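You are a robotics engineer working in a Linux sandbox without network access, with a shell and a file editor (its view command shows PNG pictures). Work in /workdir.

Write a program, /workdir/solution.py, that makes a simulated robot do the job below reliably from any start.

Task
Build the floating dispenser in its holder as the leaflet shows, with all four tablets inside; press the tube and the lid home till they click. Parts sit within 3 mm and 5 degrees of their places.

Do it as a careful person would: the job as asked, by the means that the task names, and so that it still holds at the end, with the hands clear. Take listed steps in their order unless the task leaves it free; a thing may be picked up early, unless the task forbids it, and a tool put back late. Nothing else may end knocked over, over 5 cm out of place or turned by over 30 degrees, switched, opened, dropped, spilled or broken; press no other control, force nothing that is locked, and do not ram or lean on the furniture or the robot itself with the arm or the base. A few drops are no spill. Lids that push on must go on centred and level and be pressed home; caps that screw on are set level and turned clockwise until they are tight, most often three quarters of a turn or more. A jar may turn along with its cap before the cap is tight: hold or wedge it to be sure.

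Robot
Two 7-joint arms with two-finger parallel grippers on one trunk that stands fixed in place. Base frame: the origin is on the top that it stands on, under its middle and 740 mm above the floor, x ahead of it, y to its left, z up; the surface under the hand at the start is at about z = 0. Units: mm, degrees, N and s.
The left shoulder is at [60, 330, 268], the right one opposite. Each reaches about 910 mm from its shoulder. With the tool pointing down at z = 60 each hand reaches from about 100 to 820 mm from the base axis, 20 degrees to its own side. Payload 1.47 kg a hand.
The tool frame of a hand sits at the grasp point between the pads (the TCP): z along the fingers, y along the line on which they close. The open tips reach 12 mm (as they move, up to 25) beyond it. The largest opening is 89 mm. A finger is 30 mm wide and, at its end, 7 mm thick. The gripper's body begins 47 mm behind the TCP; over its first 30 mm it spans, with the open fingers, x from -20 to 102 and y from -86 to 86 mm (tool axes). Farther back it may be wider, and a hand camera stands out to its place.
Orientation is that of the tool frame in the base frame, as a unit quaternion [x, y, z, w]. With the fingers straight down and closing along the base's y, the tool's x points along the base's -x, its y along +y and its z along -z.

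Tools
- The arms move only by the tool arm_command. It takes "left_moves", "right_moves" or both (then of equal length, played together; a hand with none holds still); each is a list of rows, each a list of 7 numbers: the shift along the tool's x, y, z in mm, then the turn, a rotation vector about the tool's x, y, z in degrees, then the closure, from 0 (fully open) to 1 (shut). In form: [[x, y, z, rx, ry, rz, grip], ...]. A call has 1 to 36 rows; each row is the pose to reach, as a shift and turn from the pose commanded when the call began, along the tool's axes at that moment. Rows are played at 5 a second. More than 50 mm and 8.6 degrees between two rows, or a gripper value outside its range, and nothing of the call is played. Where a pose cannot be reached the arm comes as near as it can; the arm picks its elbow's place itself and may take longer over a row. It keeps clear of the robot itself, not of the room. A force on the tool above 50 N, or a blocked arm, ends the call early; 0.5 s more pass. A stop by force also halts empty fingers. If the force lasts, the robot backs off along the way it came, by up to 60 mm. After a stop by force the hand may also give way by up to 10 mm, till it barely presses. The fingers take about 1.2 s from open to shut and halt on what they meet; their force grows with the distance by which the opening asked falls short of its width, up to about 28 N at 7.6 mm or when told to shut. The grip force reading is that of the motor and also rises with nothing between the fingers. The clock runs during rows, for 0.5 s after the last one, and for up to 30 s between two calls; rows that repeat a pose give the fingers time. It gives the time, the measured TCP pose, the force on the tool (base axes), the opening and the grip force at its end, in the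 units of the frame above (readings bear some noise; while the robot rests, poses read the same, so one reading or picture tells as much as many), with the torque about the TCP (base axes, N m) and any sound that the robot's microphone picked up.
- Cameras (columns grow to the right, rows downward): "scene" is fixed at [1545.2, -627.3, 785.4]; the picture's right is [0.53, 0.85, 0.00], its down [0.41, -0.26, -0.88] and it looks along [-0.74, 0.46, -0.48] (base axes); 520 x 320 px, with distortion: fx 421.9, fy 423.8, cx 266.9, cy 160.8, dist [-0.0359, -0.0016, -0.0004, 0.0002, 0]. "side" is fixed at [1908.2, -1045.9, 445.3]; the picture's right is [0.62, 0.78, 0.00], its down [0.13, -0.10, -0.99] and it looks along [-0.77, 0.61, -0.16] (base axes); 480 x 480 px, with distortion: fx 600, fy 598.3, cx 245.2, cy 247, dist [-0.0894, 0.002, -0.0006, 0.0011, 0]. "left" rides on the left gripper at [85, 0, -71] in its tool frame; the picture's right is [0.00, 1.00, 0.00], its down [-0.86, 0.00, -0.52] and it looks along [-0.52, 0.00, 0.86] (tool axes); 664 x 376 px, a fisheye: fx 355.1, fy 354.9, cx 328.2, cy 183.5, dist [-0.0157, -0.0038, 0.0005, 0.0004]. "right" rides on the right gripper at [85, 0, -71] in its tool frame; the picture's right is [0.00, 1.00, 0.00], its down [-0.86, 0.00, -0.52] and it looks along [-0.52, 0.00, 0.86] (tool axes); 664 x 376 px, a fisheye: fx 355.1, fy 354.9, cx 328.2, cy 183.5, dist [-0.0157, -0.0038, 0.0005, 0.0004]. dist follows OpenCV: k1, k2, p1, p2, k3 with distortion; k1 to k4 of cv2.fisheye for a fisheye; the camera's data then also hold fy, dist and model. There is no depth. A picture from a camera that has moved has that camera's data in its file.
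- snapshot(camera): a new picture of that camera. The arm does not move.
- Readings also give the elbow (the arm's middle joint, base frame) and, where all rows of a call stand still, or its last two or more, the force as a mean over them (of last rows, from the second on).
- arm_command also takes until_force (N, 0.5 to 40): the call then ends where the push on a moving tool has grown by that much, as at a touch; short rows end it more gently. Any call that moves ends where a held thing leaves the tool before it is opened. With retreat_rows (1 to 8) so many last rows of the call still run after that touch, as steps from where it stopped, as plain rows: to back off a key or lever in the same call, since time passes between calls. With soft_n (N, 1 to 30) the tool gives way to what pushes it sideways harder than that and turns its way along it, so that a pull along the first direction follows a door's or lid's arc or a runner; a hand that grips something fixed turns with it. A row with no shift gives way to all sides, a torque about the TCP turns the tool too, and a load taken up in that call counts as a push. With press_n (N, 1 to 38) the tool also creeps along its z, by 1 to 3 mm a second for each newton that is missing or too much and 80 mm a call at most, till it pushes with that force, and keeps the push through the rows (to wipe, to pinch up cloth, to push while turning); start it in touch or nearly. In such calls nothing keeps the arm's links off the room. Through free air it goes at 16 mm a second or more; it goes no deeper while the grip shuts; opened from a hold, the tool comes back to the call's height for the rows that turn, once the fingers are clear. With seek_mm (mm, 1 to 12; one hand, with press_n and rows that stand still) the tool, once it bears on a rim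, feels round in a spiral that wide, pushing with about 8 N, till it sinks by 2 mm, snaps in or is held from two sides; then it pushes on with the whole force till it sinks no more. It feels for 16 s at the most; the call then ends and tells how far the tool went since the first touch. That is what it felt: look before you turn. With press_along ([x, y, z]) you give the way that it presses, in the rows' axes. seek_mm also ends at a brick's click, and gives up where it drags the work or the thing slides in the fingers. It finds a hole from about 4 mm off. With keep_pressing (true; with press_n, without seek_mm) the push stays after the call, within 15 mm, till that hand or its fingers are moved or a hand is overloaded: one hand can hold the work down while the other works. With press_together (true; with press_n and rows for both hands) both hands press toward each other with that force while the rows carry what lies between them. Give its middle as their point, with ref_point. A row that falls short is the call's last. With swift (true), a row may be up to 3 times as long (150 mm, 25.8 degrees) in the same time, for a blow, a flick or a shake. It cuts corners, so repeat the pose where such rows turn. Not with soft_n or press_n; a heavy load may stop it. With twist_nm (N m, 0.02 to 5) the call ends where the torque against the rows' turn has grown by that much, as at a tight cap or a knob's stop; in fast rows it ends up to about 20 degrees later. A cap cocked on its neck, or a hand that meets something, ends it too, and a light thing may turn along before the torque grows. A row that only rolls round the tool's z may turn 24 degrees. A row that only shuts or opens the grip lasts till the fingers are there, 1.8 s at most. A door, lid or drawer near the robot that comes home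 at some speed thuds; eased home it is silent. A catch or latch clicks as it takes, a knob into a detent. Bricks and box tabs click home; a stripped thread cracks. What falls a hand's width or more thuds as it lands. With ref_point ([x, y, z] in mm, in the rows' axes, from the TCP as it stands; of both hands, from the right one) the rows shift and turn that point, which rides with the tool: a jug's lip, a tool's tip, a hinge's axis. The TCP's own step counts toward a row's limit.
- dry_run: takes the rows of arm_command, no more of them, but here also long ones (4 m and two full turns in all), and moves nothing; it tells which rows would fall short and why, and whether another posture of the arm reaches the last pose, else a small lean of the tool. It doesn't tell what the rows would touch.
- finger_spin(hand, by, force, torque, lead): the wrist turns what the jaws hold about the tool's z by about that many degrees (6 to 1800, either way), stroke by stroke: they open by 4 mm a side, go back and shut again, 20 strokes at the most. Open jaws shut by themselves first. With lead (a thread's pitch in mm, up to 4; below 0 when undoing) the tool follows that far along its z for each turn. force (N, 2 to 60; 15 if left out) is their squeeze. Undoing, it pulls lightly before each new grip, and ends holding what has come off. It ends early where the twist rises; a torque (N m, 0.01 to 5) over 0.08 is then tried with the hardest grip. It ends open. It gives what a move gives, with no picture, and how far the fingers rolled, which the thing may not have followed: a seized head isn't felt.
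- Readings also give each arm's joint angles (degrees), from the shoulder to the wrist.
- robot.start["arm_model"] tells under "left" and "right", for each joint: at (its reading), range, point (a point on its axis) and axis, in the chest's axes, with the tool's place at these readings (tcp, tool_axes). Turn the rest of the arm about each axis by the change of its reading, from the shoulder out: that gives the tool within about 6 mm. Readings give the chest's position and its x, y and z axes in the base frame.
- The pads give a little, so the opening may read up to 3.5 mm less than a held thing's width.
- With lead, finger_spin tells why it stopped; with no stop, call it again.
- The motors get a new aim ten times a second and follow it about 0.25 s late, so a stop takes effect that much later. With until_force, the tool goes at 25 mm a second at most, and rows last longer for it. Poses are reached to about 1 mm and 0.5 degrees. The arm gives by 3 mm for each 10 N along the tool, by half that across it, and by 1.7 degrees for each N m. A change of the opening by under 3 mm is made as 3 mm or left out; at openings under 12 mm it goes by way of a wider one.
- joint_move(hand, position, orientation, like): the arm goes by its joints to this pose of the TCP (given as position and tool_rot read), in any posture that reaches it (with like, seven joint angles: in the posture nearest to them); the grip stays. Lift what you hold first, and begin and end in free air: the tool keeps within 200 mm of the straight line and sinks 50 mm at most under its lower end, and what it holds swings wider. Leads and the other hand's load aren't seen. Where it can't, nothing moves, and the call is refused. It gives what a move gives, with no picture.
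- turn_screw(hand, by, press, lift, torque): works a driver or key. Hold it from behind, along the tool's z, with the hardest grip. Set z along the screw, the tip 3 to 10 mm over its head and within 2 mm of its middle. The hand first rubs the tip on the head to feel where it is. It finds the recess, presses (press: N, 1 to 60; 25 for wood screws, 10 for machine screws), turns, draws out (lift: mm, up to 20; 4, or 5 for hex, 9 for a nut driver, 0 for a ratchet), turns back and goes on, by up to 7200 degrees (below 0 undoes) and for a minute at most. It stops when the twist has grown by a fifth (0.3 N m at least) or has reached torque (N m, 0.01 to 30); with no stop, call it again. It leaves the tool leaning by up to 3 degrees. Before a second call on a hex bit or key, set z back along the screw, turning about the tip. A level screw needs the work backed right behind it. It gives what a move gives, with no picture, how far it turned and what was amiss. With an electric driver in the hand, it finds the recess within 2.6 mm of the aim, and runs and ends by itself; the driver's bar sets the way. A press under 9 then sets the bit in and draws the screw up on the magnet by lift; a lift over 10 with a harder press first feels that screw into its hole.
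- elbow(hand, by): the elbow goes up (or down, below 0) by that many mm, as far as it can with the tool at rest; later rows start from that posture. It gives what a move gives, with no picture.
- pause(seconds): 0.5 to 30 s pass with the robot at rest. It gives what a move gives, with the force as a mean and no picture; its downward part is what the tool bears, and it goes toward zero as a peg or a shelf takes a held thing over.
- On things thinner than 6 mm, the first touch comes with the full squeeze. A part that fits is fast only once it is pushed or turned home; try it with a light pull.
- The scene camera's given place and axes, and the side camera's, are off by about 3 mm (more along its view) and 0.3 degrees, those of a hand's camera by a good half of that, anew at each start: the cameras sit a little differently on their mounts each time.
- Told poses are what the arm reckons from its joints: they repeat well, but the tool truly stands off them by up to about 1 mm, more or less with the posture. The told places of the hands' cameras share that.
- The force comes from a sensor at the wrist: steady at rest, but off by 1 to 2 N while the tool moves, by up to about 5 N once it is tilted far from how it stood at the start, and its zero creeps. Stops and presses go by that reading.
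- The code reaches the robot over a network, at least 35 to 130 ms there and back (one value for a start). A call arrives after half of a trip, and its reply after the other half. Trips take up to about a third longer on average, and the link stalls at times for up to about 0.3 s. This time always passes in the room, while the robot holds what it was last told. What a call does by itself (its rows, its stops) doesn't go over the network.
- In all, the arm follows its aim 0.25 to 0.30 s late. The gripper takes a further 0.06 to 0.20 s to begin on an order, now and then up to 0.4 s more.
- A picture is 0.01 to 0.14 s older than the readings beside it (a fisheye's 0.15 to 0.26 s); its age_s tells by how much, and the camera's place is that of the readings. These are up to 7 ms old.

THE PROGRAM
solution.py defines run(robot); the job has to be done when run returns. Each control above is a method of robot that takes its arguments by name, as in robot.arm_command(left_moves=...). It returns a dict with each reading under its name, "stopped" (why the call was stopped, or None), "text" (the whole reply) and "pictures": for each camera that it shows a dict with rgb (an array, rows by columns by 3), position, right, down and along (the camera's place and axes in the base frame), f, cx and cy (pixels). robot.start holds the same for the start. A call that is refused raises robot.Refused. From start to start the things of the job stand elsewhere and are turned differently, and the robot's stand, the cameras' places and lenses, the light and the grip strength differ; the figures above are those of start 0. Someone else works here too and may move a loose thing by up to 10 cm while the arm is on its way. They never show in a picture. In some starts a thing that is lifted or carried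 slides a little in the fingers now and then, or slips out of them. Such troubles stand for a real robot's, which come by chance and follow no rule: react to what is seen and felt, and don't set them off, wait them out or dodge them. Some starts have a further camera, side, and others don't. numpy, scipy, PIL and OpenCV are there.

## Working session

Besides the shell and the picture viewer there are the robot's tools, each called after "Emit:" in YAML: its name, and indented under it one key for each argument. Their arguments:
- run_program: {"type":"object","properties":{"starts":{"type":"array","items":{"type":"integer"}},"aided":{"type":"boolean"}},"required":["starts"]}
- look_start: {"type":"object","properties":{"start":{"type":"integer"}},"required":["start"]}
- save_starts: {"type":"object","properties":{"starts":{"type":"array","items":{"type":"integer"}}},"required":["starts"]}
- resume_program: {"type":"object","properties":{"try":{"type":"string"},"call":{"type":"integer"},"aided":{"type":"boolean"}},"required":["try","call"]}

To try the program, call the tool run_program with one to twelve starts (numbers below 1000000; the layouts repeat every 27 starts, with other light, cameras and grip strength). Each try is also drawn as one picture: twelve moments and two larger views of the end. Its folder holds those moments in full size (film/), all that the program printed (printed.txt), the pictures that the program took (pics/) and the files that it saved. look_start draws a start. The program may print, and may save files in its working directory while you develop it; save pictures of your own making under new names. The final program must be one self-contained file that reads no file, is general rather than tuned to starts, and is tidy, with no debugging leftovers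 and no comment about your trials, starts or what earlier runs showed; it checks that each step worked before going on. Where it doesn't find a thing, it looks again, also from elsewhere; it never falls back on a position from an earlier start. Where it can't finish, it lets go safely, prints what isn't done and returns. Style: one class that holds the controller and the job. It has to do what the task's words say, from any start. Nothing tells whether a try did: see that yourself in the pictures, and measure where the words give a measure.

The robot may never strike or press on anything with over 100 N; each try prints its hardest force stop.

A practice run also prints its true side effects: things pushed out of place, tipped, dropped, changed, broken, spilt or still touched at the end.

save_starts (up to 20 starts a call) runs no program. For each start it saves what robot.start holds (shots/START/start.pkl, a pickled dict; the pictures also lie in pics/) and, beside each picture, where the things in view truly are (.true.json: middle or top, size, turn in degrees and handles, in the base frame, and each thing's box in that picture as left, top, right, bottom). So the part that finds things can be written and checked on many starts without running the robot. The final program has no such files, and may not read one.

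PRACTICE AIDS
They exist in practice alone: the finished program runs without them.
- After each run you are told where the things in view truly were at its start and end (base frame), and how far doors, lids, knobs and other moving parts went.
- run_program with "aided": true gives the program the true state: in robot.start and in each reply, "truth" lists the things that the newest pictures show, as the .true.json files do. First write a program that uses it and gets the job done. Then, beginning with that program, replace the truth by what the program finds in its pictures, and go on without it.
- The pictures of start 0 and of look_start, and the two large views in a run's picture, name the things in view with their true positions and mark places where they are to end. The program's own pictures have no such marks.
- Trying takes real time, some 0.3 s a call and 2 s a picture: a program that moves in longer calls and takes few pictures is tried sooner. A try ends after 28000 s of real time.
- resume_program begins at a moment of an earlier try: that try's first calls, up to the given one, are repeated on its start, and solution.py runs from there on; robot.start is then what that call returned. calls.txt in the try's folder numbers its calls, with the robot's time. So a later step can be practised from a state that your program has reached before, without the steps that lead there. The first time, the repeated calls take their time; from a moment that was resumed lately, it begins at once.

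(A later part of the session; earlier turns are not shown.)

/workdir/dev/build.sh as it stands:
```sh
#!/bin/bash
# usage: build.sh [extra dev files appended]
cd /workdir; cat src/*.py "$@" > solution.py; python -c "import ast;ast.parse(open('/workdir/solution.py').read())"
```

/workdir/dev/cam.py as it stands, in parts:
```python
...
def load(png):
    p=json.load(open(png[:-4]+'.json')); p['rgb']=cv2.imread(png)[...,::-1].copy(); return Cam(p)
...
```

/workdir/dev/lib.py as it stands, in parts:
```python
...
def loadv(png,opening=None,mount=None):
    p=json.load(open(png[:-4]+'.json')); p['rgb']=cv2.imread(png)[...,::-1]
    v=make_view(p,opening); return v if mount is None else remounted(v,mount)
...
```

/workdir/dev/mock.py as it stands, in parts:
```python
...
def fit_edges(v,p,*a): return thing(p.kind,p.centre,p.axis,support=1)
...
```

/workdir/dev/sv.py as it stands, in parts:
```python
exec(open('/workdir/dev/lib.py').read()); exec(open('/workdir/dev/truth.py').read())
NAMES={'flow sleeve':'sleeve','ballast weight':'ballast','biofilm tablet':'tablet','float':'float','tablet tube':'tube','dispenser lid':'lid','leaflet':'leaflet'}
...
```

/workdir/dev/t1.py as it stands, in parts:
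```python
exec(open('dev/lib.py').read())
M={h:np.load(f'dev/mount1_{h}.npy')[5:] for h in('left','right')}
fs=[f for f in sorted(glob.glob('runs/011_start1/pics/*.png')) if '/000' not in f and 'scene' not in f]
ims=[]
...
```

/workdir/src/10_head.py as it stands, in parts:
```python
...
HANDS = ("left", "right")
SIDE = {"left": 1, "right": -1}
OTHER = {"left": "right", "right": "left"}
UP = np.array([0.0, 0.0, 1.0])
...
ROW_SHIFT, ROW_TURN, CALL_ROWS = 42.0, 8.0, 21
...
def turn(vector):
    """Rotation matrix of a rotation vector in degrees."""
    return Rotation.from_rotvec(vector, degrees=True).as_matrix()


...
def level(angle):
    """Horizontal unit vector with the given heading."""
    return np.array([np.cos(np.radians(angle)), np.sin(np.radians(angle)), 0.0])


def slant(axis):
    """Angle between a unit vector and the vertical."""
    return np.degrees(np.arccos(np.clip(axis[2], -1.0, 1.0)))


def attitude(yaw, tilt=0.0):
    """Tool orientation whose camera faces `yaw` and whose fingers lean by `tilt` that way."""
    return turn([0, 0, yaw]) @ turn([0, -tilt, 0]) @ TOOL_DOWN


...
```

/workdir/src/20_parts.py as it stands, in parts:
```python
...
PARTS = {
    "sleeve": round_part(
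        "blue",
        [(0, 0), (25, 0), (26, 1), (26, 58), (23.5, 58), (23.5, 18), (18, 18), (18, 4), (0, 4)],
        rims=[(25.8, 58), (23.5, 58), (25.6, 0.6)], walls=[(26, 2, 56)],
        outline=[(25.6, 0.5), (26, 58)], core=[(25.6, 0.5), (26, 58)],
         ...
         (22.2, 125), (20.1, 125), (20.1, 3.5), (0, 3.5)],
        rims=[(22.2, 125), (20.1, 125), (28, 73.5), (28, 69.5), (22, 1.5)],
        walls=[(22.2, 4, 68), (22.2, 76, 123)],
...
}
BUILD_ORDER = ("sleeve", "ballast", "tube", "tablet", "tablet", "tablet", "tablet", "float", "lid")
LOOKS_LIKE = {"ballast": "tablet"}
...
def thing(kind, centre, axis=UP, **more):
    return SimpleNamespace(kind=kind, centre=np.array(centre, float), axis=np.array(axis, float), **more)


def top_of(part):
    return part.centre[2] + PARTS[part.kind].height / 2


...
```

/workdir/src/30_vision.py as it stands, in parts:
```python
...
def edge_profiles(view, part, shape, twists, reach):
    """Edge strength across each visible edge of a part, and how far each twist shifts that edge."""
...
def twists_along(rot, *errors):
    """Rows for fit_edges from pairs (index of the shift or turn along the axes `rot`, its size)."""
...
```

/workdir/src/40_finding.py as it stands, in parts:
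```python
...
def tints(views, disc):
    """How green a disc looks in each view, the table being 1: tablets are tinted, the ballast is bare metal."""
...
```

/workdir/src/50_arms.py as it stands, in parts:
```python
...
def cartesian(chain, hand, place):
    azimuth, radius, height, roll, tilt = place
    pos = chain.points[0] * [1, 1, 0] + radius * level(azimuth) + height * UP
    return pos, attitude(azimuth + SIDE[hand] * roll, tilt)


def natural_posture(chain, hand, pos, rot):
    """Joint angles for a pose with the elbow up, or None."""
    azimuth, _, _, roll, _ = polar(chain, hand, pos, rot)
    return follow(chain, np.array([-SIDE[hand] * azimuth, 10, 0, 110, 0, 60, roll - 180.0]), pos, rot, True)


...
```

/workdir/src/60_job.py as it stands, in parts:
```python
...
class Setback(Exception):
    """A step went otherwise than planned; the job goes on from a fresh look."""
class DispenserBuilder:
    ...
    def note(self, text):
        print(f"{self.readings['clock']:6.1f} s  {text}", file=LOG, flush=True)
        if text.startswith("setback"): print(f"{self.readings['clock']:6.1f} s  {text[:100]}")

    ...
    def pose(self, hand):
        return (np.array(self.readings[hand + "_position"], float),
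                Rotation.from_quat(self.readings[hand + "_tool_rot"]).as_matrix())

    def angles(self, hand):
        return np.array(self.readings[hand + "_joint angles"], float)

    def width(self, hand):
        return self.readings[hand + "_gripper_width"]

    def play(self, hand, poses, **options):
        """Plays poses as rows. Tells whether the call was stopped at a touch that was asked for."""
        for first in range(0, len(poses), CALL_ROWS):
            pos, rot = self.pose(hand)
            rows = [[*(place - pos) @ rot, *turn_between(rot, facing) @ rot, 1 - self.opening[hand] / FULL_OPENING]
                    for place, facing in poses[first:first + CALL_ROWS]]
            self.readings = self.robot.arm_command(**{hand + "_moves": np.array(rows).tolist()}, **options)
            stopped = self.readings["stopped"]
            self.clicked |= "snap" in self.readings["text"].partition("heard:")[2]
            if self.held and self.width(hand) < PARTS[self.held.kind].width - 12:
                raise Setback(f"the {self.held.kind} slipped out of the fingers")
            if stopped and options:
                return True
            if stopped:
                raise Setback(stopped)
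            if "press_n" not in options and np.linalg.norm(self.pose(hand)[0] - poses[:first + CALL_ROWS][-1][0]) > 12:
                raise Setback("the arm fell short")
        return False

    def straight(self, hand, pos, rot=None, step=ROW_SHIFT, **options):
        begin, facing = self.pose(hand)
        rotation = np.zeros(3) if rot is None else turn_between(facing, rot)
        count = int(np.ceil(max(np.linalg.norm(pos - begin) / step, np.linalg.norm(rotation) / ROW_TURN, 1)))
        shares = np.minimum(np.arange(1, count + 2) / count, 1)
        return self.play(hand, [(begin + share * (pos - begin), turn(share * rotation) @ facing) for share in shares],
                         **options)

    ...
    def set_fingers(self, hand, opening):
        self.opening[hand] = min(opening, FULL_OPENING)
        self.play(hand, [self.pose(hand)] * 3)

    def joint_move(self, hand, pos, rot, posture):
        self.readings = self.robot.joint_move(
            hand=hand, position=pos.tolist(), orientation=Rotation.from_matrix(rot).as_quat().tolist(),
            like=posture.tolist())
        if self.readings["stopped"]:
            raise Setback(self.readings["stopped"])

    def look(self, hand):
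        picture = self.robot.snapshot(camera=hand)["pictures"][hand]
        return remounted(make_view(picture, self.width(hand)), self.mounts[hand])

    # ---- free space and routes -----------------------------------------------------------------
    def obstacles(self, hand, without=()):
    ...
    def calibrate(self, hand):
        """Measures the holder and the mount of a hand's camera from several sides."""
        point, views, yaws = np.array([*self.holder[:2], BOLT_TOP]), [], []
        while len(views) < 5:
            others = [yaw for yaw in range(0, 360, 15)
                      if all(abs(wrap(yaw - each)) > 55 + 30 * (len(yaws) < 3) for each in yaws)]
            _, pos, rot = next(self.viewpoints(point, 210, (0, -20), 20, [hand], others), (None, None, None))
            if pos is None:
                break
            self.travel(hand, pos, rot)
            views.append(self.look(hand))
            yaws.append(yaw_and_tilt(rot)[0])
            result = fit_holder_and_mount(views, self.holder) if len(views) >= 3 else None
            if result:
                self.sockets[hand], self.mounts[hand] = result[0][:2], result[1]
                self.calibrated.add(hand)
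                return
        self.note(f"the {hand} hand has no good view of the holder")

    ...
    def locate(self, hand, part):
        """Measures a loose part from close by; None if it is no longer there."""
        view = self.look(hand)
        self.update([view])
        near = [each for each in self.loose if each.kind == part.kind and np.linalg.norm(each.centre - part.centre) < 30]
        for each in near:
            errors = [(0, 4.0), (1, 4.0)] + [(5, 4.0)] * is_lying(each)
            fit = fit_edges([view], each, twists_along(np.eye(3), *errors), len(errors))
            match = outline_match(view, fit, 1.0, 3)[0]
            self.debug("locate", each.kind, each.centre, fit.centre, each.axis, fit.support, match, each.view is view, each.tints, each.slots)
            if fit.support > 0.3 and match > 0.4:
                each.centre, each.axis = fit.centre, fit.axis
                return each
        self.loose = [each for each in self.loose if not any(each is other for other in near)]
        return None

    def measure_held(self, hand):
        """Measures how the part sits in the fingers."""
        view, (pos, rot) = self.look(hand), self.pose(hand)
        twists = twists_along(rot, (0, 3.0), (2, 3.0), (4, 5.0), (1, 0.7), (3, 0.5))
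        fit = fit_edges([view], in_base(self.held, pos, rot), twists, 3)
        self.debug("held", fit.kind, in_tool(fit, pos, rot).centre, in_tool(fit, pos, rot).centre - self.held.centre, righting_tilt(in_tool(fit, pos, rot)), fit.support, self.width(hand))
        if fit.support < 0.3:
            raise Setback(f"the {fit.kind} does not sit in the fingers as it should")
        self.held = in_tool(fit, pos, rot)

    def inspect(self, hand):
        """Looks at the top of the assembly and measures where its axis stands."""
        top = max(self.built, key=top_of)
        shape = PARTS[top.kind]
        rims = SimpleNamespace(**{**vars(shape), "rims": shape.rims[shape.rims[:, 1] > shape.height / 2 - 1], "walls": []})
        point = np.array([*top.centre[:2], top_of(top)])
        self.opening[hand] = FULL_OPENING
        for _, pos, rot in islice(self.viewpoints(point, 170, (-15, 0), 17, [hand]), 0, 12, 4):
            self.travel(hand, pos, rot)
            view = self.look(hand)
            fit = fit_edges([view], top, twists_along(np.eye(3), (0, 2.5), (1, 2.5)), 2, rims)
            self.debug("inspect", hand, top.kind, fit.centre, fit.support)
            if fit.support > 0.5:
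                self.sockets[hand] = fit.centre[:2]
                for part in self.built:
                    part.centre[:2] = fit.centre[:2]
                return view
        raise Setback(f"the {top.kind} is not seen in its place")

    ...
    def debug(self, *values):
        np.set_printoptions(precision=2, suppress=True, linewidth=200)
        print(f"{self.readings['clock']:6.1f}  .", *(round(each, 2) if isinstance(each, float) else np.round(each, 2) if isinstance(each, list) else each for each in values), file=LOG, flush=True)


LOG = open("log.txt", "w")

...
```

View /workdir/dev/a.png

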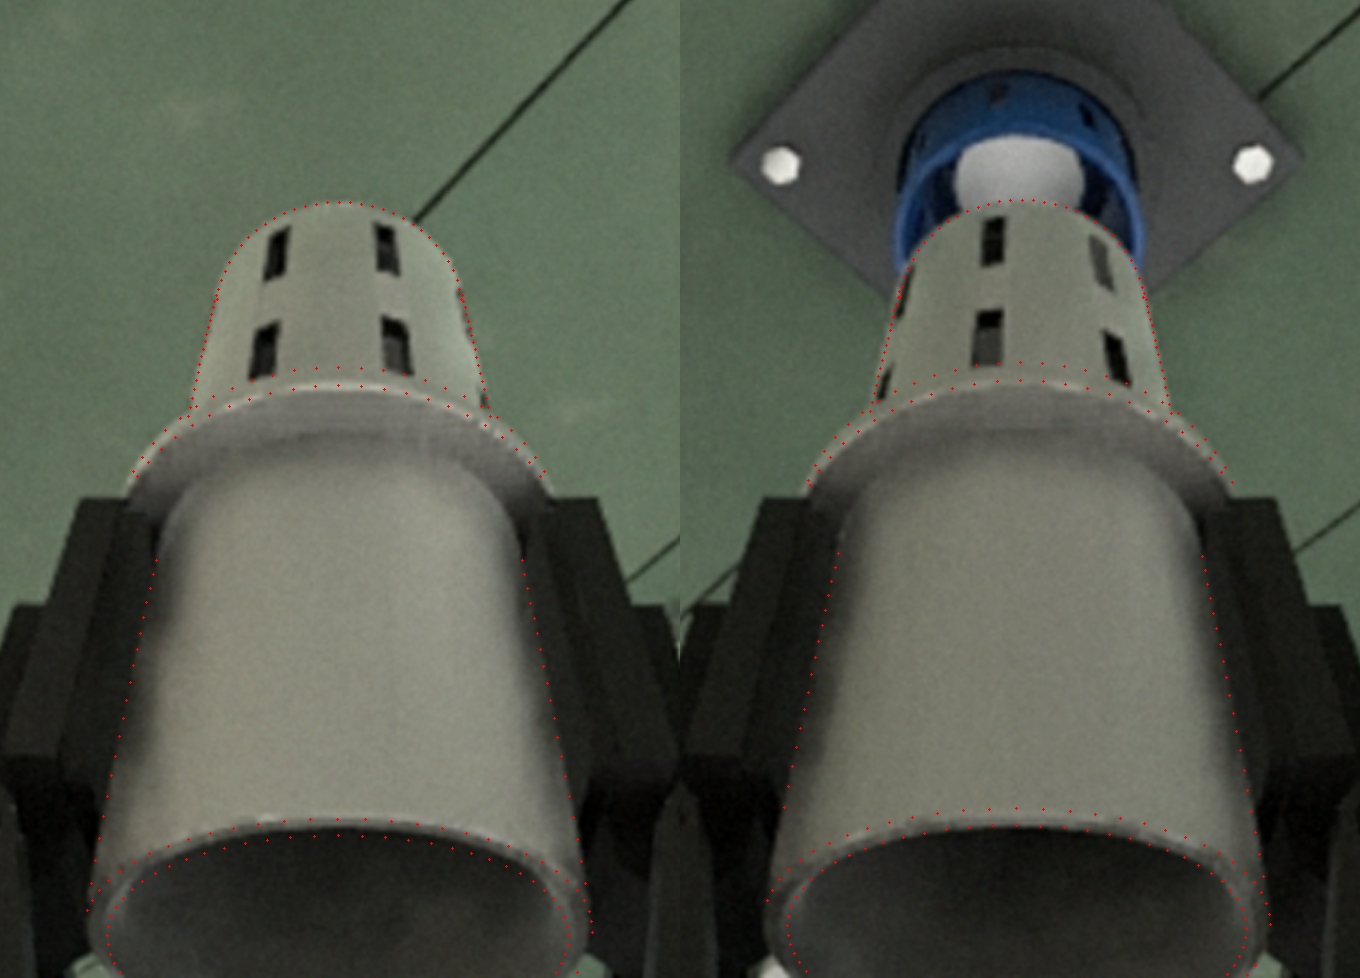

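```bash
cd /workdir; cat > /tmp/d.py <<'E'
exec(open('/workdir/dev/lib.py').read())
M={h:np.load(f'dev/mount1_{h}.npy')[5:] for h in('left','right')}
S=PARTS['tube']; mid=np.array([0,62.5])
def shp(rims,walls=S.walls): return SimpleNamespace(**{**vars(S),'rims':np.array(rims,float)-mid,'walls':walls})
fs=[f for f in sorted(glob.glob('runs/011_start1/pics/*.png')) if '/000' not in f and 'scene' not in f]
F=[f'runs/017_start1/pics/{f}.png' for f in('119_right','135_right','138_right')]+fs[23:26]
V=[loadv(f,44,M['right']) for f in F]; P=[]
for v in V:
    R=v.tool_rot; p=fit_edges([v],thing('tube',v.tool_pos+R[:,2]*37,-R[:,2]),twists_along(R,(0,1),(2,1),(4,1),(1,.7),(3,.5)),3,shp([(28,73.5),(22,1.5)])); P.append(p)
    print((p.centre-v.tool_pos)@R,np.degrees(p.axis@R)[:2],p.support)
def st(rim): return np.mean([edge_profiles(v,p,shp([rim],[]),np.eye(6),1)[0][:,2].mean() for v,p in zip(V,P)])
print('top r',[(r,round(float(st((r,125))),1)) for r in np.arange(19.6,23,.3).round(1).tolist()])
print('flange h',[(h,round(float(st((28,h))),1)) for h in np.arange(69,75.5,.5).tolist()])
for rims in ([(22.2,125),(20.1,125),(28,73.5),(28,69.5),(22,1.5)],[(22.2,125),(20.7,125),(28,73.5),(28,72),(22,1.5)],[(20.7,125),(28,73.5),(22,1.5)]):
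  print(rims)
  for v in V:
    R=v.tool_rot; p=fit_edges([v],thing('tube',v.tool_pos+R[:,2]*37,-R[:,2]),twists_along(R,(0,3),(2,3),(4,5),(1,.7),(3,.5)),3,shp(rims))
    print('  ',(p.centre-v.tool_pos)@R,np.degrees(p.axis@R)[:2],round(p.support,2))
E
python /tmp/d.py
```

```text
[-0.58 -0.04 35.54] [-0.24 -0.2 ] 0.8359375
[-0.23  0.04 35.59] [-0.33 -0.34] 0.8333333333333334
[-0.21  0.03 35.63] [-0.34 -0.33] 0.848
[-0.34 -0.18 37.16] [0.44 0.34] 0.7769230769230769
[-0.3  -0.18 37.13] [0.43 0.35] 0.7692307692307693
[-0.24 -0.18 37.09] [0.32 0.33] 0.7923076923076923
top r [(19.6, 9.0), (19.9, 10.3), (20.2, 9.0), (20.5, 8.2), (20.8, 8.1), (21.1, 7.8), (21.4, 7.3), (21.7, 9.2), (22.0, 12.0), (22.3, 12.7), (22.6, 10.7), (22.9, 9.0)]
flange h [(69.0, 11.5), (69.5, 11.5), (70.0, 11.3), (70.5, 11.3), (71.0, 11.5), (71.5, 11.2), (72.0, 10.1), (72.5, 10.6), (73.0, 14.2), (73.5, 16.2), (74.0, 14.1), (74.5, 10.7), (75.0, 10.7)]
[(22.2, 125), (20.1, 125), (28, 73.5), (28, 69.5), (22, 1.5)]
   [-0.63 -0.05 36.32] [-0.  -0.2] 0.57
   [-0.17  0.07 36.09] [-0.05 -0.37] 0.56
   [-0.52  0.12 37.17] [ 0.03 -0.47] 0.58
   [-0.33 -0.19 36.99] [0.39 0.35] 0.66
   [-0.27 -0.19 36.95] [0.39 0.37] 0.66
   [-0.2  -0.18 36.98] [0.31 0.35] 0.65
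[(22.2, 125), (20.7, 125), (28, 73.5), (28, 72), (22, 1.5)]
   [-1.07 -0.02 36.88] [-0.11 -0.08] 0.63
   [-1.04  0.31 37.42] [-0.41 -0.3 ] 0.6
   [-0.7   0.2  36.33] [ 0.42 -0.52] 0.57
   [-0.4  -0.19 36.67] [0.24 0.36] 0.6
   [-0.35 -0.19 36.62] [0.25 0.36] 0.6
   [-0.16 -0.19 36.6 ] [0.16 0.36] 0.61
[(20.7, 125), (28, 73.5), (22, 1.5)]
   [-0.6  -0.01 36.59] [ 0.1  -0.19] 0.72
   [-0.13  0.08 36.34] [ 0.08 -0.39] 0.72
   [-0.18  0.09 36.4 ] [ 0.05 -0.4 ] 0.73
   [-0.37 -0.19 36.67] [0.24 0.36] 0.74
   [-0.29 -0.19 36.59] [0.25 0.37] 0.75
   [-0.14 -0.2  36.58] [0.17 0.36] 0.79
```

```bash
cd /workdir; sed -i 's/^for rims in .*/for rims in ([(20.7,125),(28,73.5),(28,70),(22,1.5)],):/' /tmp/d.py; python /tmp/d.py | tail -6; python - <<'E'
p='src/20_parts.py'; s=open(p).read()
s=s.replace("rims=[(22.2, 125), (20.1, 125), (28, 73.5), (28, 69.5), (22, 1.5)],","rims=[(20.7, 125), (28, 73.5), (28, 70), (22, 1.5)],")
s=s.replace('''BUILD_ORDER = (''','''TOP_RIMS = {"sleeve": [(25.8, 58), (23.5, 58)], "ballast": [(17, 11.5)], "tube": [(22.2, 125), (20.1, 125)],
            "tablet": [(18, 13.7)], "lid": [(26.2, 16.4)]}
BUILD_ORDER = (''')
s=s.replace('''def top_of(part):''','''def seen_from_above(kind):
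    """A part's shape with only those edges that show once it is built in."""
    shape = PARTS[kind]
    return SimpleNamespace(**{**vars(shape), "rims": np.array(TOP_RIMS[kind]) - [0.0, shape.height / 2], "walls": []})


def top_of(part):''')
open(p,'w').write(s)
p='src/60_job.py'; s=open(p).read()
s=s.replace('''        shape = PARTS[top.kind]
        rims = SimpleNamespace(**{**vars(shape), "rims": shape.rims[shape.rims[:, 1] > shape.height / 2 - 1], "walls": []})
''','')
s=s.replace("(1, 2.5)), 2, rims)","(1, 2.5)), 2, seen_from_above(top.kind))")
s=s.replace('''            self.debug("inspect", hand, top.kind, fit.centre, fit.support)
''','''            self.debug("inspect", hand, top.kind, fit.centre, fit.support, self.built[-1].kind, len(self.built), self.pics)
''')
s=s.replace('''        picture = self.robot.snapshot(camera=hand)["pictures"][hand]
''','''        picture = self.robot.snapshot(camera=hand)["pictures"][hand]
        self.pics = getattr(self, "pics", -1) + 1
        print(self.pics, hand, self.width(hand), *self.mounts[hand], file=PICS, flush=True)
''')
s=s.replace('''LOG = open("log.txt", "w")''','''LOG, PICS = open("log.txt", "w"), open("pics.txt", "w")''')
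s=s.replace('''            if self.held and self.width(hand) <''','''            if "heard" in self.readings["text"]: self.debug("heard", self.readings["text"].partition("heard")[2].splitlines()[0])
            if self.held and self.width(hand) <''',1)
s=s.replace('''                raise Setback(f"the {self.held.kind} slipped out of the fingers")''','''                self.debug("slip", stopped, self.pose(hand)[0], self.width(hand))
                raise Setback(f"the {self.held.kind} slipped out of the fingers")''')
s=s.replace('''                raise Setback("the arm fell short")''','''                self.debug("short", self.pose(hand)[0], poses[:first + CALL_ROWS][-1][0], self.angles(hand), self.readings["text"][:300].replace("\\n", "|"))
                raise Setback("the arm fell short")''')
s=s.replace("self.debug(\"locate\", each.kind, each.centre, fit.centre, each.axis, fit.support, match, each.view is view, each.tints, each.slots)","self.debug(\"locate\", each.kind, fit.centre, fit.centre - each.centre, slant(each.axis), fit.support, float(match), each.view is view, each.tints[:2], each.slots @ each.axis, self.pics)")
s=s.replace("fit.support, self.width(hand))","fit.support, self.width(hand), self.pics)")
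s=s.replace('''        self.note(f"the {hand} hand has no good view of the holder")''','''        self.note(f"setback: the {hand} hand has no good view of the holder")''')
s=s.replace('''                self.calibrated.add(hand)
''','''                self.calibrated.add(hand)
                self.debug("calibrated", hand, *result, len(views))
''')
open(p,'w').write(s)
E
bash dev/build.sh
```

```text
   [-0.58 -0.03 36.57] [ 0.1  -0.18] 0.72
   [-0.08  0.06 36.3 ] [ 0.09 -0.38] 0.69
   [-0.1   0.05 36.38] [ 0.01 -0.37] 0.69
   [-0.34 -0.19 36.64] [0.25 0.36] 0.73
   [-0.24 -0.2  36.56] [0.26 0.37] 0.74
   [-0.21 -0.19 36.6 ] [0.19 0.35] 0.76
```

Emit:
run_program:
  starts: [2,3,4,5,6,9]

```text
start 2: the program ran to its end; ended at 448 s after 293 calls; force stops 0; side effects: none; picture: runs/018_start2/film.png
truly, at the start (base frame, mm): flow sleeve middle [281.0, 92.0, 29.0], turned 24.0 degrees; ballast weight middle [387.0, 57.0, 7.0], turned -48.0 degrees; biofilm tablet middle [195.0, 202.0, 8.0], turned 41.0 degrees; biofilm tablet middle [226.0, -207.0, 8.0], turned -84.0 degrees; biofilm tablet middle [187.0, -103.0, 8.0], turned -178.0 degrees; biofilm tablet middle [454.0, 52.0, 8.0], turned -21.0 degrees; float middle [456.0, 321.0, 19.0], turned -153.0 degrees; tablet tube middle [367.0, -111.0, 27.0], turned 53.0 degrees; dispenser lid middle [124.0, -17.0, 9.0], turned -87.0 degrees; leaflet middle [622.0, -65.0, 133.0], turned -94.0 degrees
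truly, at the end (base frame, mm): flow sleeve middle [281.0, -50.0, 41.0], turned 20.0 degrees; ballast weight middle [281.0, -51.0, 23.0], turned 36.0 degrees; biofilm tablet middle [282.0, -50.0, 90.0], turned 57.0 degrees; biofilm tablet middle [282.0, -50.0, 58.0], turned -61.0 degrees; biofilm tablet middle [281.0, -50.0, 74.0], turned -166.0 degrees; biofilm tablet middle [281.0, -49.0, 42.0], turned -53.0 degrees; float middle [281.0, -50.0, 123.0], turned 141.0 degrees; tablet tube middle [281.0, -50.0, 93.0], turned 59.0 degrees; dispenser lid middle [281.0, -50.0, 151.0], turned -103.0 degrees
 300.8 s  setback: the arm fell short
Done: the dispenser is built.

start 3: the program ran to its end; ended at 384 s after 254 calls; force stops 0; side effects: none; picture: runs/018_start3/film.png
truly, at the start (base frame, mm): flow sleeve middle [472.0, 223.0, 29.0], turned 35.0 degrees; ballast weight middle [285.0, 162.0, 7.0], turned 87.0 degrees; biofilm tablet middle [364.0, -236.0, 8.0], turned 130.0 degrees; biofilm tablet middle [415.0, -86.0, 8.0], turned 86.0 degrees; biofilm tablet middle [220.0, 83.0, 8.0], turned 19.0 degrees; biofilm tablet middle [482.0, 57.0, 8.0], turned 33.0 degrees; float middle [324.0, 354.0, 19.0], turned -8.0 degrees; tablet tube middle [123.0, 121.0, 27.0], turned -93.0 degrees; dispenser lid middle [125.0, -90.0, 9.0], turned -142.0 degrees; leaflet middle [645.0, -134.0, 133.0], turned -90.0 degrees
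truly, at the end (base frame, mm): flow sleeve middle [331.0, 50.0, 41.0], turned 34.0 degrees; ballast weight middle [330.0, 51.0, 23.0], turned 81.0 degrees; biofilm tablet middle [330.0, 51.0, 74.0], turned 165.0 degrees; biofilm tablet middle [331.0, 51.0, 42.0], turned 75.0 degrees; biofilm tablet middle [332.0, 50.0, 90.0], turned -2.0 degrees; biofilm tablet middle [330.0, 51.0, 58.0], turned 46.0 degrees; float middle [331.0, 50.0, 123.0], turned -63.0 degrees; tablet tube middle [331.0, 50.0, 93.0], turned -39.0 degrees; dispenser lid middle [331.0, 50.0, 151.0], turned -107.0 degrees
 179.0 s  setback: the arm fell short
Done: the dispenser is built.

start 4: the program ran to its end; ended at 115 s after 69 calls; force stops 0; side effects: fd sleeve is still touched; picture: runs/018_start4/film.png
truly, at the start (base frame, mm): flow sleeve middle [168.0, 232.0, 29.0], turned 113.0 degrees; ballast weight middle [214.0, 306.0, 7.0], turned 165.0 degrees; biofilm tablet middle [422.0, 45.0, 8.0], turned 175.0 degrees; biofilm tablet middle [358.0, -103.0, 8.0], turned -154.0 degrees; biofilm tablet middle [166.0, 76.0, 8.0], turned -173.0 degrees; biofilm tablet middle [182.0, -82.0, 8.0], turned 146.0 degrees; float middle [499.0, 364.0, 19.0], turned 169.0 degrees; tablet tube middle [327.0, 270.0, 27.0], turned 166.0 degrees; dispenser lid middle [303.0, 164.0, 9.0], turned 63.0 degrees; leaflet middle [636.0, 25.0, 133.0], turned -94.0 degrees
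truly, at the end (base frame, mm): flow sleeve middle [168.0, 232.0, 54.0], turned 113.0 degrees; ballast weight middle [214.0, 306.0, 7.0], turned 165.0 degrees; biofilm tablet middle [422.0, 45.0, 8.0], turned 175.0 degrees; biofilm tablet middle [358.0, -103.0, 8.0], turned -154.0 degrees; biofilm tablet middle [166.0, 76.0, 8.0], turned -173.0 degrees; biofilm tablet middle [182.0, -82.0, 8.0], turned 146.0 degrees; float middle [499.0, 364.0, 19.0], turned 169.0 degrees; tablet tube middle [327.0, 270.0, 27.0], turned 166.0 degrees; dispenser lid middle [303.0, 164.0, 9.0], turned 63.0 degrees
  72.8 s  setback: the arm fell short
  77.7 s  setback: the arm fell short
  82.7 s  setback: the arm fell short
  87.6 s  setback: the arm fell short
  92.8 s  setback: the arm fell short
 112.4 s  setback: the arm fell short
 113.2 s  setback: the arm fell short
 114.1 s  setback: the arm fell short
 115.0 s  setback: the arm fell short
Stopped: the arm fell short. Not done: sleeve, ballast, tube, tablet, tablet, tablet, tablet, float, lid.

start 5: the program ran to its end; ended at 404 s after 265 calls; force stops 0; side effects: none; picture: runs/018_start5/film.png
truly, at the start (base frame, mm): flow sleeve middle [600.0, -149.0, 29.0], turned 51.0 degrees; ballast weight middle [446.0, 150.0, 7.0], turned -81.0 degrees; biofilm tablet middle [366.0, 99.0, 8.0], turned -66.0 degrees; biofilm tablet middle [277.0, -45.0, 8.0], turned -143.0 degrees; biofilm tablet middle [425.0, -24.0, 8.0], turned -21.0 degrees; biofilm tablet middle [452.0, 65.0, 8.0], turned -99.0 degrees; float middle [664.0, 155.0, 19.0], turned 148.0 degrees; tablet tube middle [780.0, -164.0, 27.0], turned 11.0 degrees; dispenser lid middle [447.0, -164.0, 9.0], turned -77.0 degrees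; leaflet middle [415.0, -384.0, 133.0], turned -174.0 degrees
truly, at the end (base frame, mm): flow sleeve middle [551.0, -30.0, 41.0], turned 66.0 degrees; ballast weight middle [551.0, -29.0, 23.0], turned -109.0 degrees; biofilm tablet middle [551.0, -30.0, 90.0], turned -91.0 degrees; biofilm tablet middle [551.0, -31.0, 74.0], turned -163.0 degrees; biofilm tablet middle [550.0, -29.0, 58.0], turned -29.0 degrees; biofilm tablet middle [550.0, -30.0, 42.0], turned -112.0 degrees; float middle [552.0, -30.0, 123.0], turned 129.0 degrees; tablet tube middle [551.0, -30.0, 93.0], turned 175.0 degrees; dispenser lid middle [551.0, -30.0, 151.0], turned -24.0 degrees; leaflet middle [415.0, -384.0, 133.0], turned -174.0 degrees
 198.7 s  setback: the arm fell short
 364.6 s  setback: the fingers met something on the way to the lid
 368.1 s  setback: the lid is not where or as it was seen
Done: the dispenser is built.

start 6: the program ran to its end; ended at 303 s after 211 calls; force stops 0; side effects: fd tablet is still touched; picture: runs/018_start6/film.png
truly, at the start (base frame, mm): flow sleeve middle [227.0, 17.0, 29.0], turned -103.0 degrees; ballast weight middle [240.0, -61.0, 7.0], turned -126.0 degrees; biofilm tablet middle [416.0, 26.0, 8.0], turned 72.0 degrees; biofilm tablet middle [111.0, -422.0, 8.0], turned 119.0 degrees; biofilm tablet middle [451.0, -89.0, 8.0], turned -77.0 degrees; biofilm tablet middle [389.0, -304.0, 8.0], turned 124.0 degrees; float middle [370.0, 225.0, 19.0], turned -4.0 degrees; tablet tube middle [192.0, 171.0, 27.0], turned -142.0 degrees; dispenser lid middle [190.0, -171.0, 9.0], turned -125.0 degrees; leaflet middle [662.0, -338.0, 133.0], turned -78.0 degrees
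truly, at the end (base frame, mm): flow sleeve middle [330.0, -149.0, 41.0], turned -141.0 degrees; ballast weight middle [330.0, -150.0, 23.0], turned -151.0 degrees; biofilm tablet middle [330.0, -148.0, 58.0], turned 68.0 degrees; biofilm tablet middle [110.0, -422.0, 17.0], turned 119.0 degrees; biofilm tablet middle [330.0, -149.0, 42.0], turned -67.0 degrees; biofilm tablet middle [330.0, -149.0, 74.0], turned 157.0 degrees; float middle [370.0, 225.0, 19.0], turned -4.0 degrees; tablet tube middle [330.0, -149.0, 93.0], turned -136.0 degrees; dispenser lid middle [190.0, -171.0, 9.0], turned -125.0 degrees
  73.8 s  setback: the sleeve slipped out of the fingers
 296.8 s  setback: the arm fell short
 297.6 s  setback: the arm fell short
 298.4 s  setback: the arm fell short
 299.2 s  setback: the arm fell short
 300.0 s  setback: the arm fell short
 300.8 s  setback: the arm fell short
 301.6 s  setback: the arm fell short
 302.4 s  setback: the arm fell short
 303.2 s  setback: the arm fell short
Stopped: the arm fell short. Not done: tablet, float, lid.

start 9: the program ran to its end; ended at 146 s after 105 calls; force stops 0; side effects: fd tube is still touched; picture: runs/018_start9/film.png
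truly, at the start (base frame, mm): flow sleeve middle [369.0, -199.0, 29.0], turned -37.0 degrees; ballast weight middle [340.0, -95.0, 7.0], turned -149.0 degrees; biofilm tablet middle [742.0, 109.0, 8.0], turned -9.0 degrees; biofilm tablet middle [630.0, -158.0, 8.0], turned 165.0 degrees; biofilm tablet middle [417.0, 99.0, 8.0], turned -155.0 degrees; biofilm tablet middle [810.0, -227.0, 8.0], turned -118.0 degrees; float middle [256.0, 159.0, 19.0], turned 156.0 degrees; tablet tube middle [619.0, 119.0, 27.0], turned 152.0 degrees; dispenser lid middle [780.0, 16.0, 9.0], turned 106.0 degrees; leaflet middle [591.0, 341.0, 133.0], turned 0.0 degrees
truly, at the end (base frame, mm): flow sleeve middle [600.0, -20.0, 41.0], turned -21.0 degrees; ballast weight middle [599.0, -20.0, 23.0], turned -162.0 degrees; biofilm tablet middle [742.0, 109.0, 8.0], turned -9.0 degrees; biofilm tablet middle [630.0, -158.0, 8.0], turned 165.0 degrees; biofilm tablet middle [417.0, 99.0, 8.0], turned -155.0 degrees; biofilm tablet middle [810.0, -227.0, 8.0], turned -118.0 degrees; float middle [256.0, 159.0, 19.0], turned 156.0 degrees; tablet tube middle [524.0, 151.0, 336.0], turned -179.0 degrees; dispenser lid middle [780.0, 16.0, 9.0], turned 106.0 degrees; leaflet middle [591.0, 341.0, 133.0], turned 0.0 degrees
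  57.5 s  setback: the sleeve is not where or as it was seen
 133.4 s  setback: it found no way there; nothing moved
 134.5 s  setback: it found no way there; nothing moved
 135.7 s  setback: it found no way there; nothing moved
 137.0 s  setback: it found no way there; nothing moved
 138.2 s  setback: it found no way there; nothing moved
 139.4 s  setback: it found no way there; nothing moved
 140.7 s  setback: it found no way there; nothing moved
 142.9 s  setback: it found no way there; nothing moved
 145.3 s  setback: it found no way there; nothing moved
Stopped: it found no way there; nothing moved. Not done: tube, tablet, tablet, tablet, tablet, float, lid.
```

```bash
cd /workdir; for s in 2 3 4 5 6; do echo "== $s"; grep -m3 -B1 ' short ' runs/018_start$s/log.txt | grep -v setback | cut -c1-420; done; echo; tail -14 runs/018_start9/log.txt | head -6 | cut -c1-200; grep -h -E "slip|heard" runs/018_start*/log.txt | cut -c1-200 | grep -v -E "heard : (snap|thud)$"
```

```text
== 2
 299.8  . held tablet [-1.13  0.03 24.14] [-1.16  0.03  0.44] -0.79 0.59 36.1 41
 300.8  . short [196.1 202.4 120.5] [195.9  202.   217.65] [ 74.3  21.8   1.5 106.9  -0.7  51.3 106. ] clock: 300.8|left_position: [358.2, 580.5, 380.3]|left_tool_rot: [0.93, -0.367, 0.0, -0.003]|left_wrist_force: [-0.7, -0.1, 0.3]|left_torque: [0.02, -0.12, 0.0]|left_gripper_width: 88.9|left_grasp_force: 0.1|left_joint angles: [-37.8, -16.6, -1.8, 109.0, -0.6, 87.3, -82.5]|left_elbow: [33.1, 310.9, 
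== 3
 174.6  . press 28 [332.1  51.8 128.5] [-4.7 -7.7 27.1] True
 179.0  . short [330.2  50.2 194.5] [331.5  51.3 210.5] [  54.7    1.5   -0.1  120.9   -0.1   57.7 -125.3] clock: 179.0|left_position: [356.8, 581.7, 379.5]|left_tool_rot: [0.72, 0.694, 0.003, 0.001]|left_wrist_force: [0.3, -0.3, 0.5]|left_torque: [0.04, 0.05, 0.01]|left_gripper_width: 88.7|left_grasp_force: 0.1|left_joint angles: [-39.0, -16.7, -1.1, 109.3, -0.2, 87.1, 47.8]|left_elbow: [32.9, 308.9, 56
== 4
  70.6  . locate sleeve [168.62 232.25  29.  ] [ 0.54 -0.51  0.  ] 0.0 0.84 0.61 False [] 0.0 10
  72.8  . short [192.7 235.  137.1] [176.81 235.23 108.  ] [69.5 31.7  3.5 88.2 11.6 67.7 55.3] clock: 72.8|left_position: [358.1, 580.4, 379.6]|left_tool_rot: [0.684, 0.73, -0.001, 0.0]|left_wrist_force: [-0.3, 0.2, -0.1]|left_torque: [-0.03, -0.04, 0.0]|left_gripper_width: 88.8|left_grasp_force: 0.0|left_joint angles: [-39.0, -16.2, -0.9, 108.7, -0.2, 87.7, 53.9]|left_elbow: [34.9, 311.0, 56
--
  75.4  . locate sleeve [167.78 232.13  29.  ] [-0.84 -0.12  0.  ] 0.0 0.73 0.63 False [] 0.0 11
  77.7  . short [194.8 240.7 143.2] [175.97 235.11 108.  ] [68.8 33.5  4.6 84.   9.9 71.1 51.3] clock: 77.7|left_position: [358.1, 580.5, 379.6]|left_tool_rot: [0.684, 0.73, -0.002, 0.001]|left_wrist_force: [-0.1, -0.1, -0.2]|left_torque: [0.01, -0.03, -0.01]|left_gripper_width: 88.8|left_grasp_force: 0.0|left_joint angles: [-39.0, -16.2, -0.9, 108.6, -0.2, 87.7, 53.9]|left_elbow: [34.9, 311.0
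--
  80.5  . locate sleeve [168.3  231.46  29.  ] [ 0.53 -0.67  0.  ] 0.0 0.84 0.52 False [] 0.0 12
  82.7  . short [191.7 234.3 136.6] [176.49 234.44 108.  ] [68.7 31.6  4.5 88.4 11.  67.7 55.3] clock: 82.7|left_position: [358.0, 580.5, 379.6]|left_tool_rot: [0.684, 0.73, -0.001, 0.0]|left_wrist_force: [-0.4, 0.1, -0.5]|left_torque: [-0.02, -0.06, 0.0]|left_gripper_width: 88.8|left_grasp_force: 0.1|left_joint angles: [-39.0, -16.2, -0.9, 108.7, -0.2, 87.7, 53.9]|left_elbow: [34.9, 311.0, 56
== 5
 194.2  . press 28 [551.8 -28.1 128.4] [-8.6 -5.2 28.5] True
 198.7  . short [549.9 -29.7 190.9] [551.5 -28.5 210.5] [ 30.3  21.8   1.4  94.5  -0.4  63.8 -43.1] clock: 198.7|left_position: [359.8, 580.6, 380.5]|left_tool_rot: [0.69, 0.724, 0.0, 0.0]|left_wrist_force: [0.5, 0.0, -0.2]|left_torque: [-0.01, 0.07, 0.0]|left_gripper_width: 88.8|left_grasp_force: 0.0|left_joint angles: [-38.4, -16.0, -1.2, 108.4, -0.3, 87.7, 53.1]|left_elbow: [34.9, 311.8, 563.9]
== 6
 296.1  . grip tablet 36.0 28.2 [ 0.06 -0.37  0.14]
 296.8  . short [ 114.2 -425.8   40.3] [ 114.44 -425.73  106.06] [-47.5  -6.6  -1.7 165.3  -6.9  63.2  -3.3] clock: 296.8|left_position: [357.8, 580.0, 380.4]|left_tool_rot: [0.727, 0.686, 0.0, -0.001]|left_wrist_force: [-0.1, 0.5, -0.5]|left_torque: [-0.07, 0.0, 0.03]|left_gripper_width: 88.7|left_grasp_force: 0.1|left_joint angles: [-39.1, -16.4, -0.7, 108.8, -0.3, 87.6, 47.0]|left_elbow: [34.2, 309.8, 5
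 297.6  . short [ 114.2 -425.9   40.2] [ 114.2 -425.8  107.2] [-47.5  -6.5  -1.7 165.3  -6.9  63.2  -3.3] clock: 297.6|left_position: [357.8, 580.0, 380.4]|left_tool_rot: [0.727, 0.686, 0.0, -0.001]|left_wrist_force: [-0.3, 0.4, -0.6]|left_torque: [-0.05, -0.04, 0.03]|left_gripper_width: 88.7|left_grasp_force: 0.1|left_joint angles: [-39.1, -16.4, -0.7, 108.8, -0.3, 87.6, 47.0]|left_elbow: [34.2, 309.8,
 298.4  . short [ 114.2 -425.9   40.2] [ 114.2 -425.9  107.2] [-47.5  -6.5  -1.7 165.3  -6.9  63.2  -3.3] clock: 298.4|left_position: [357.8, 580.0, 380.4]|left_tool_rot: [0.727, 0.686, 0.0, -0.001]|left_wrist_force: [-0.4, 0.4, -0.3]|left_torque: [-0.06, -0.05, 0.03]|left_gripper_width: 88.7|left_grasp_force: 0.0|left_joint angles: [-39.1, -16.4, -0.7, 108.8, -0.3, 87.6, 47.0]|left_elbow: [34.2, 309.8,

 104.5 s  the ballast is in
 114.7  . locate tube [619.8 120.   27.3] [ 0.56 -0.16  0.  ] 85.0 0.73 0.95 True [] 0.18 19
 118.8  . locate tube [619.7  117.23  27.3 ] [-0.75  0.77  0.  ] 85.0 0.69 0.95 True [] 0.29 20
 125.3  . grip tube 44.5 26.7 [ 0.55 -0.29 -0.02]
 126.9  . held tube [-30.26   0.48  20.66] [0.34 0.39 1.06] -74.85 0.68 44.5 21
 133.4 s  setback: it found no way there; nothing moved
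  73.8  . slip stopped in row 5 (right hand): the held thing left the tool; the commanded pose is now the measured one [226.8  18.  133.4] 37.1
  73.8 s  setback: the sleeve slipped out of the fingers
```

```bash
cd /workdir; cat > dev/x_dry.py <<'E'


def run(robot):
    import pickle,re
    m=DispenserBuilder(robot); D=[]
    def go(h,p,R):
        q=natural_posture(m.chains[h],h,p,R)
        if q is None: return False
        try: m.joint_move(h,p,R,q); return True
        except robot.Refused as e: return False
    def dry(h,tag,P):
        pos,rot=m.pose(h)
        r=robot.dry_run(**{h+'_moves':[[*((q-pos)@rot).tolist(),0,0,0,0.25] for q in P]})
        D.append(dict(tag=tag,hand=h,P=np.array(P),rot=rot,angles={k:m.angles(k) for k in HANDS},text=r['text'],width=m.width(h)))
    for h in HANDS:
        m.straight(h,np.maximum(m.pose(h)[0],[-999,-999,330])); m.set_fingers(h,66)
    for h in HANDS: go(h,*cartesian(m.chains[h],h,[SIDE[h]*40,390,380,180,0]))
    for h in ('right','left'):
        o=OTHER[h]; S=m.chains[o].points[0]*[1,1,0]
        for phi in (-90,-65,-40,-15):
            for dy in (0,180):
                d=level(phi*SIDE[o]); R=attitude(phi*SIDE[o]+dy)
                if not go(h,S+d*290+UP*250,R): continue
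                for z in (30,110,220,330):
                    dry(h,('other',phi,dy,z),[S+d*290+UP*z]+[S+d*r+UP*z for r in np.arange(280,70,-6.)])
        S=m.chains[h].points[0]*[1,1,0]
        for roll in ((45,90,180,270) if h=='right' else (90,270)):
            for lean in (0,25,50):
                d=level(0); yaw=SIDE[h]*roll
                R=turn([0,lean,0])@attitude(yaw)
                if not go(h,S+d*330+UP*250,R): continue
                for z in (30,110,200):
                    dry(h,('own',roll,lean,z),[S+d*330+UP*z]+[S+d*r+UP*z for r in np.arange(300,55,-7.)])
        go(h,*cartesian(m.chains[h],h,[SIDE[h]*40,390,380,180,0]))
    pickle.dump(D,open('dry.pkl','wb')); print(len(D))
E
bash dev/build.sh dev/x_dry.py
```

```text
(no output)
```

Emit:
run_program:
  starts: [12]

```text
start 12: the program ran to its end; ended at 115 s after 150 calls; force stops 0; side effects: none; picture: runs/019_start12/film.png
truly, at the start (base frame, mm): flow sleeve middle [342.0, 45.0, 29.0], turned -164.0 degrees; ballast weight middle [234.0, -69.0, 7.0], turned 133.0 degrees; biofilm tablet middle [322.0, -257.0, 8.0], turned 59.0 degrees; biofilm tablet middle [398.0, -269.0, 8.0], turned 3.0 degrees; biofilm tablet middle [447.0, -11.0, 8.0], turned -130.0 degrees; biofilm tablet middle [458.0, -97.0, 8.0], turned 164.0 degrees; float middle [263.0, 242.0, 19.0], turned 0.0 degrees; tablet tube middle [502.0, 120.0, 27.0], turned 179.0 degrees; dispenser lid middle [157.0, -130.0, 9.0], turned -132.0 degrees; leaflet middle [600.0, -334.0, 133.0], turned -91.0 degrees
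truly, at the end (base frame, mm): flow sleeve middle [342.0, 45.0, 29.0], turned -164.0 degrees; ballast weight middle [234.0, -69.0, 7.0], turned 133.0 degrees; biofilm tablet middle [322.0, -257.0, 8.0], turned 59.0 degrees; biofilm tablet middle [398.0, -269.0, 8.0], turned 3.0 degrees; biofilm tablet middle [447.0, -11.0, 8.0], turned -130.0 degrees; biofilm tablet middle [458.0, -97.0, 8.0], turned 164.0 degrees; float middle [263.0, 242.0, 19.0], turned 0.0 degrees; tablet tube middle [502.0, 120.0, 27.0], turned 179.0 degrees; dispenser lid middle [157.0, -130.0, 9.0], turned -132.0 degrees
110
```

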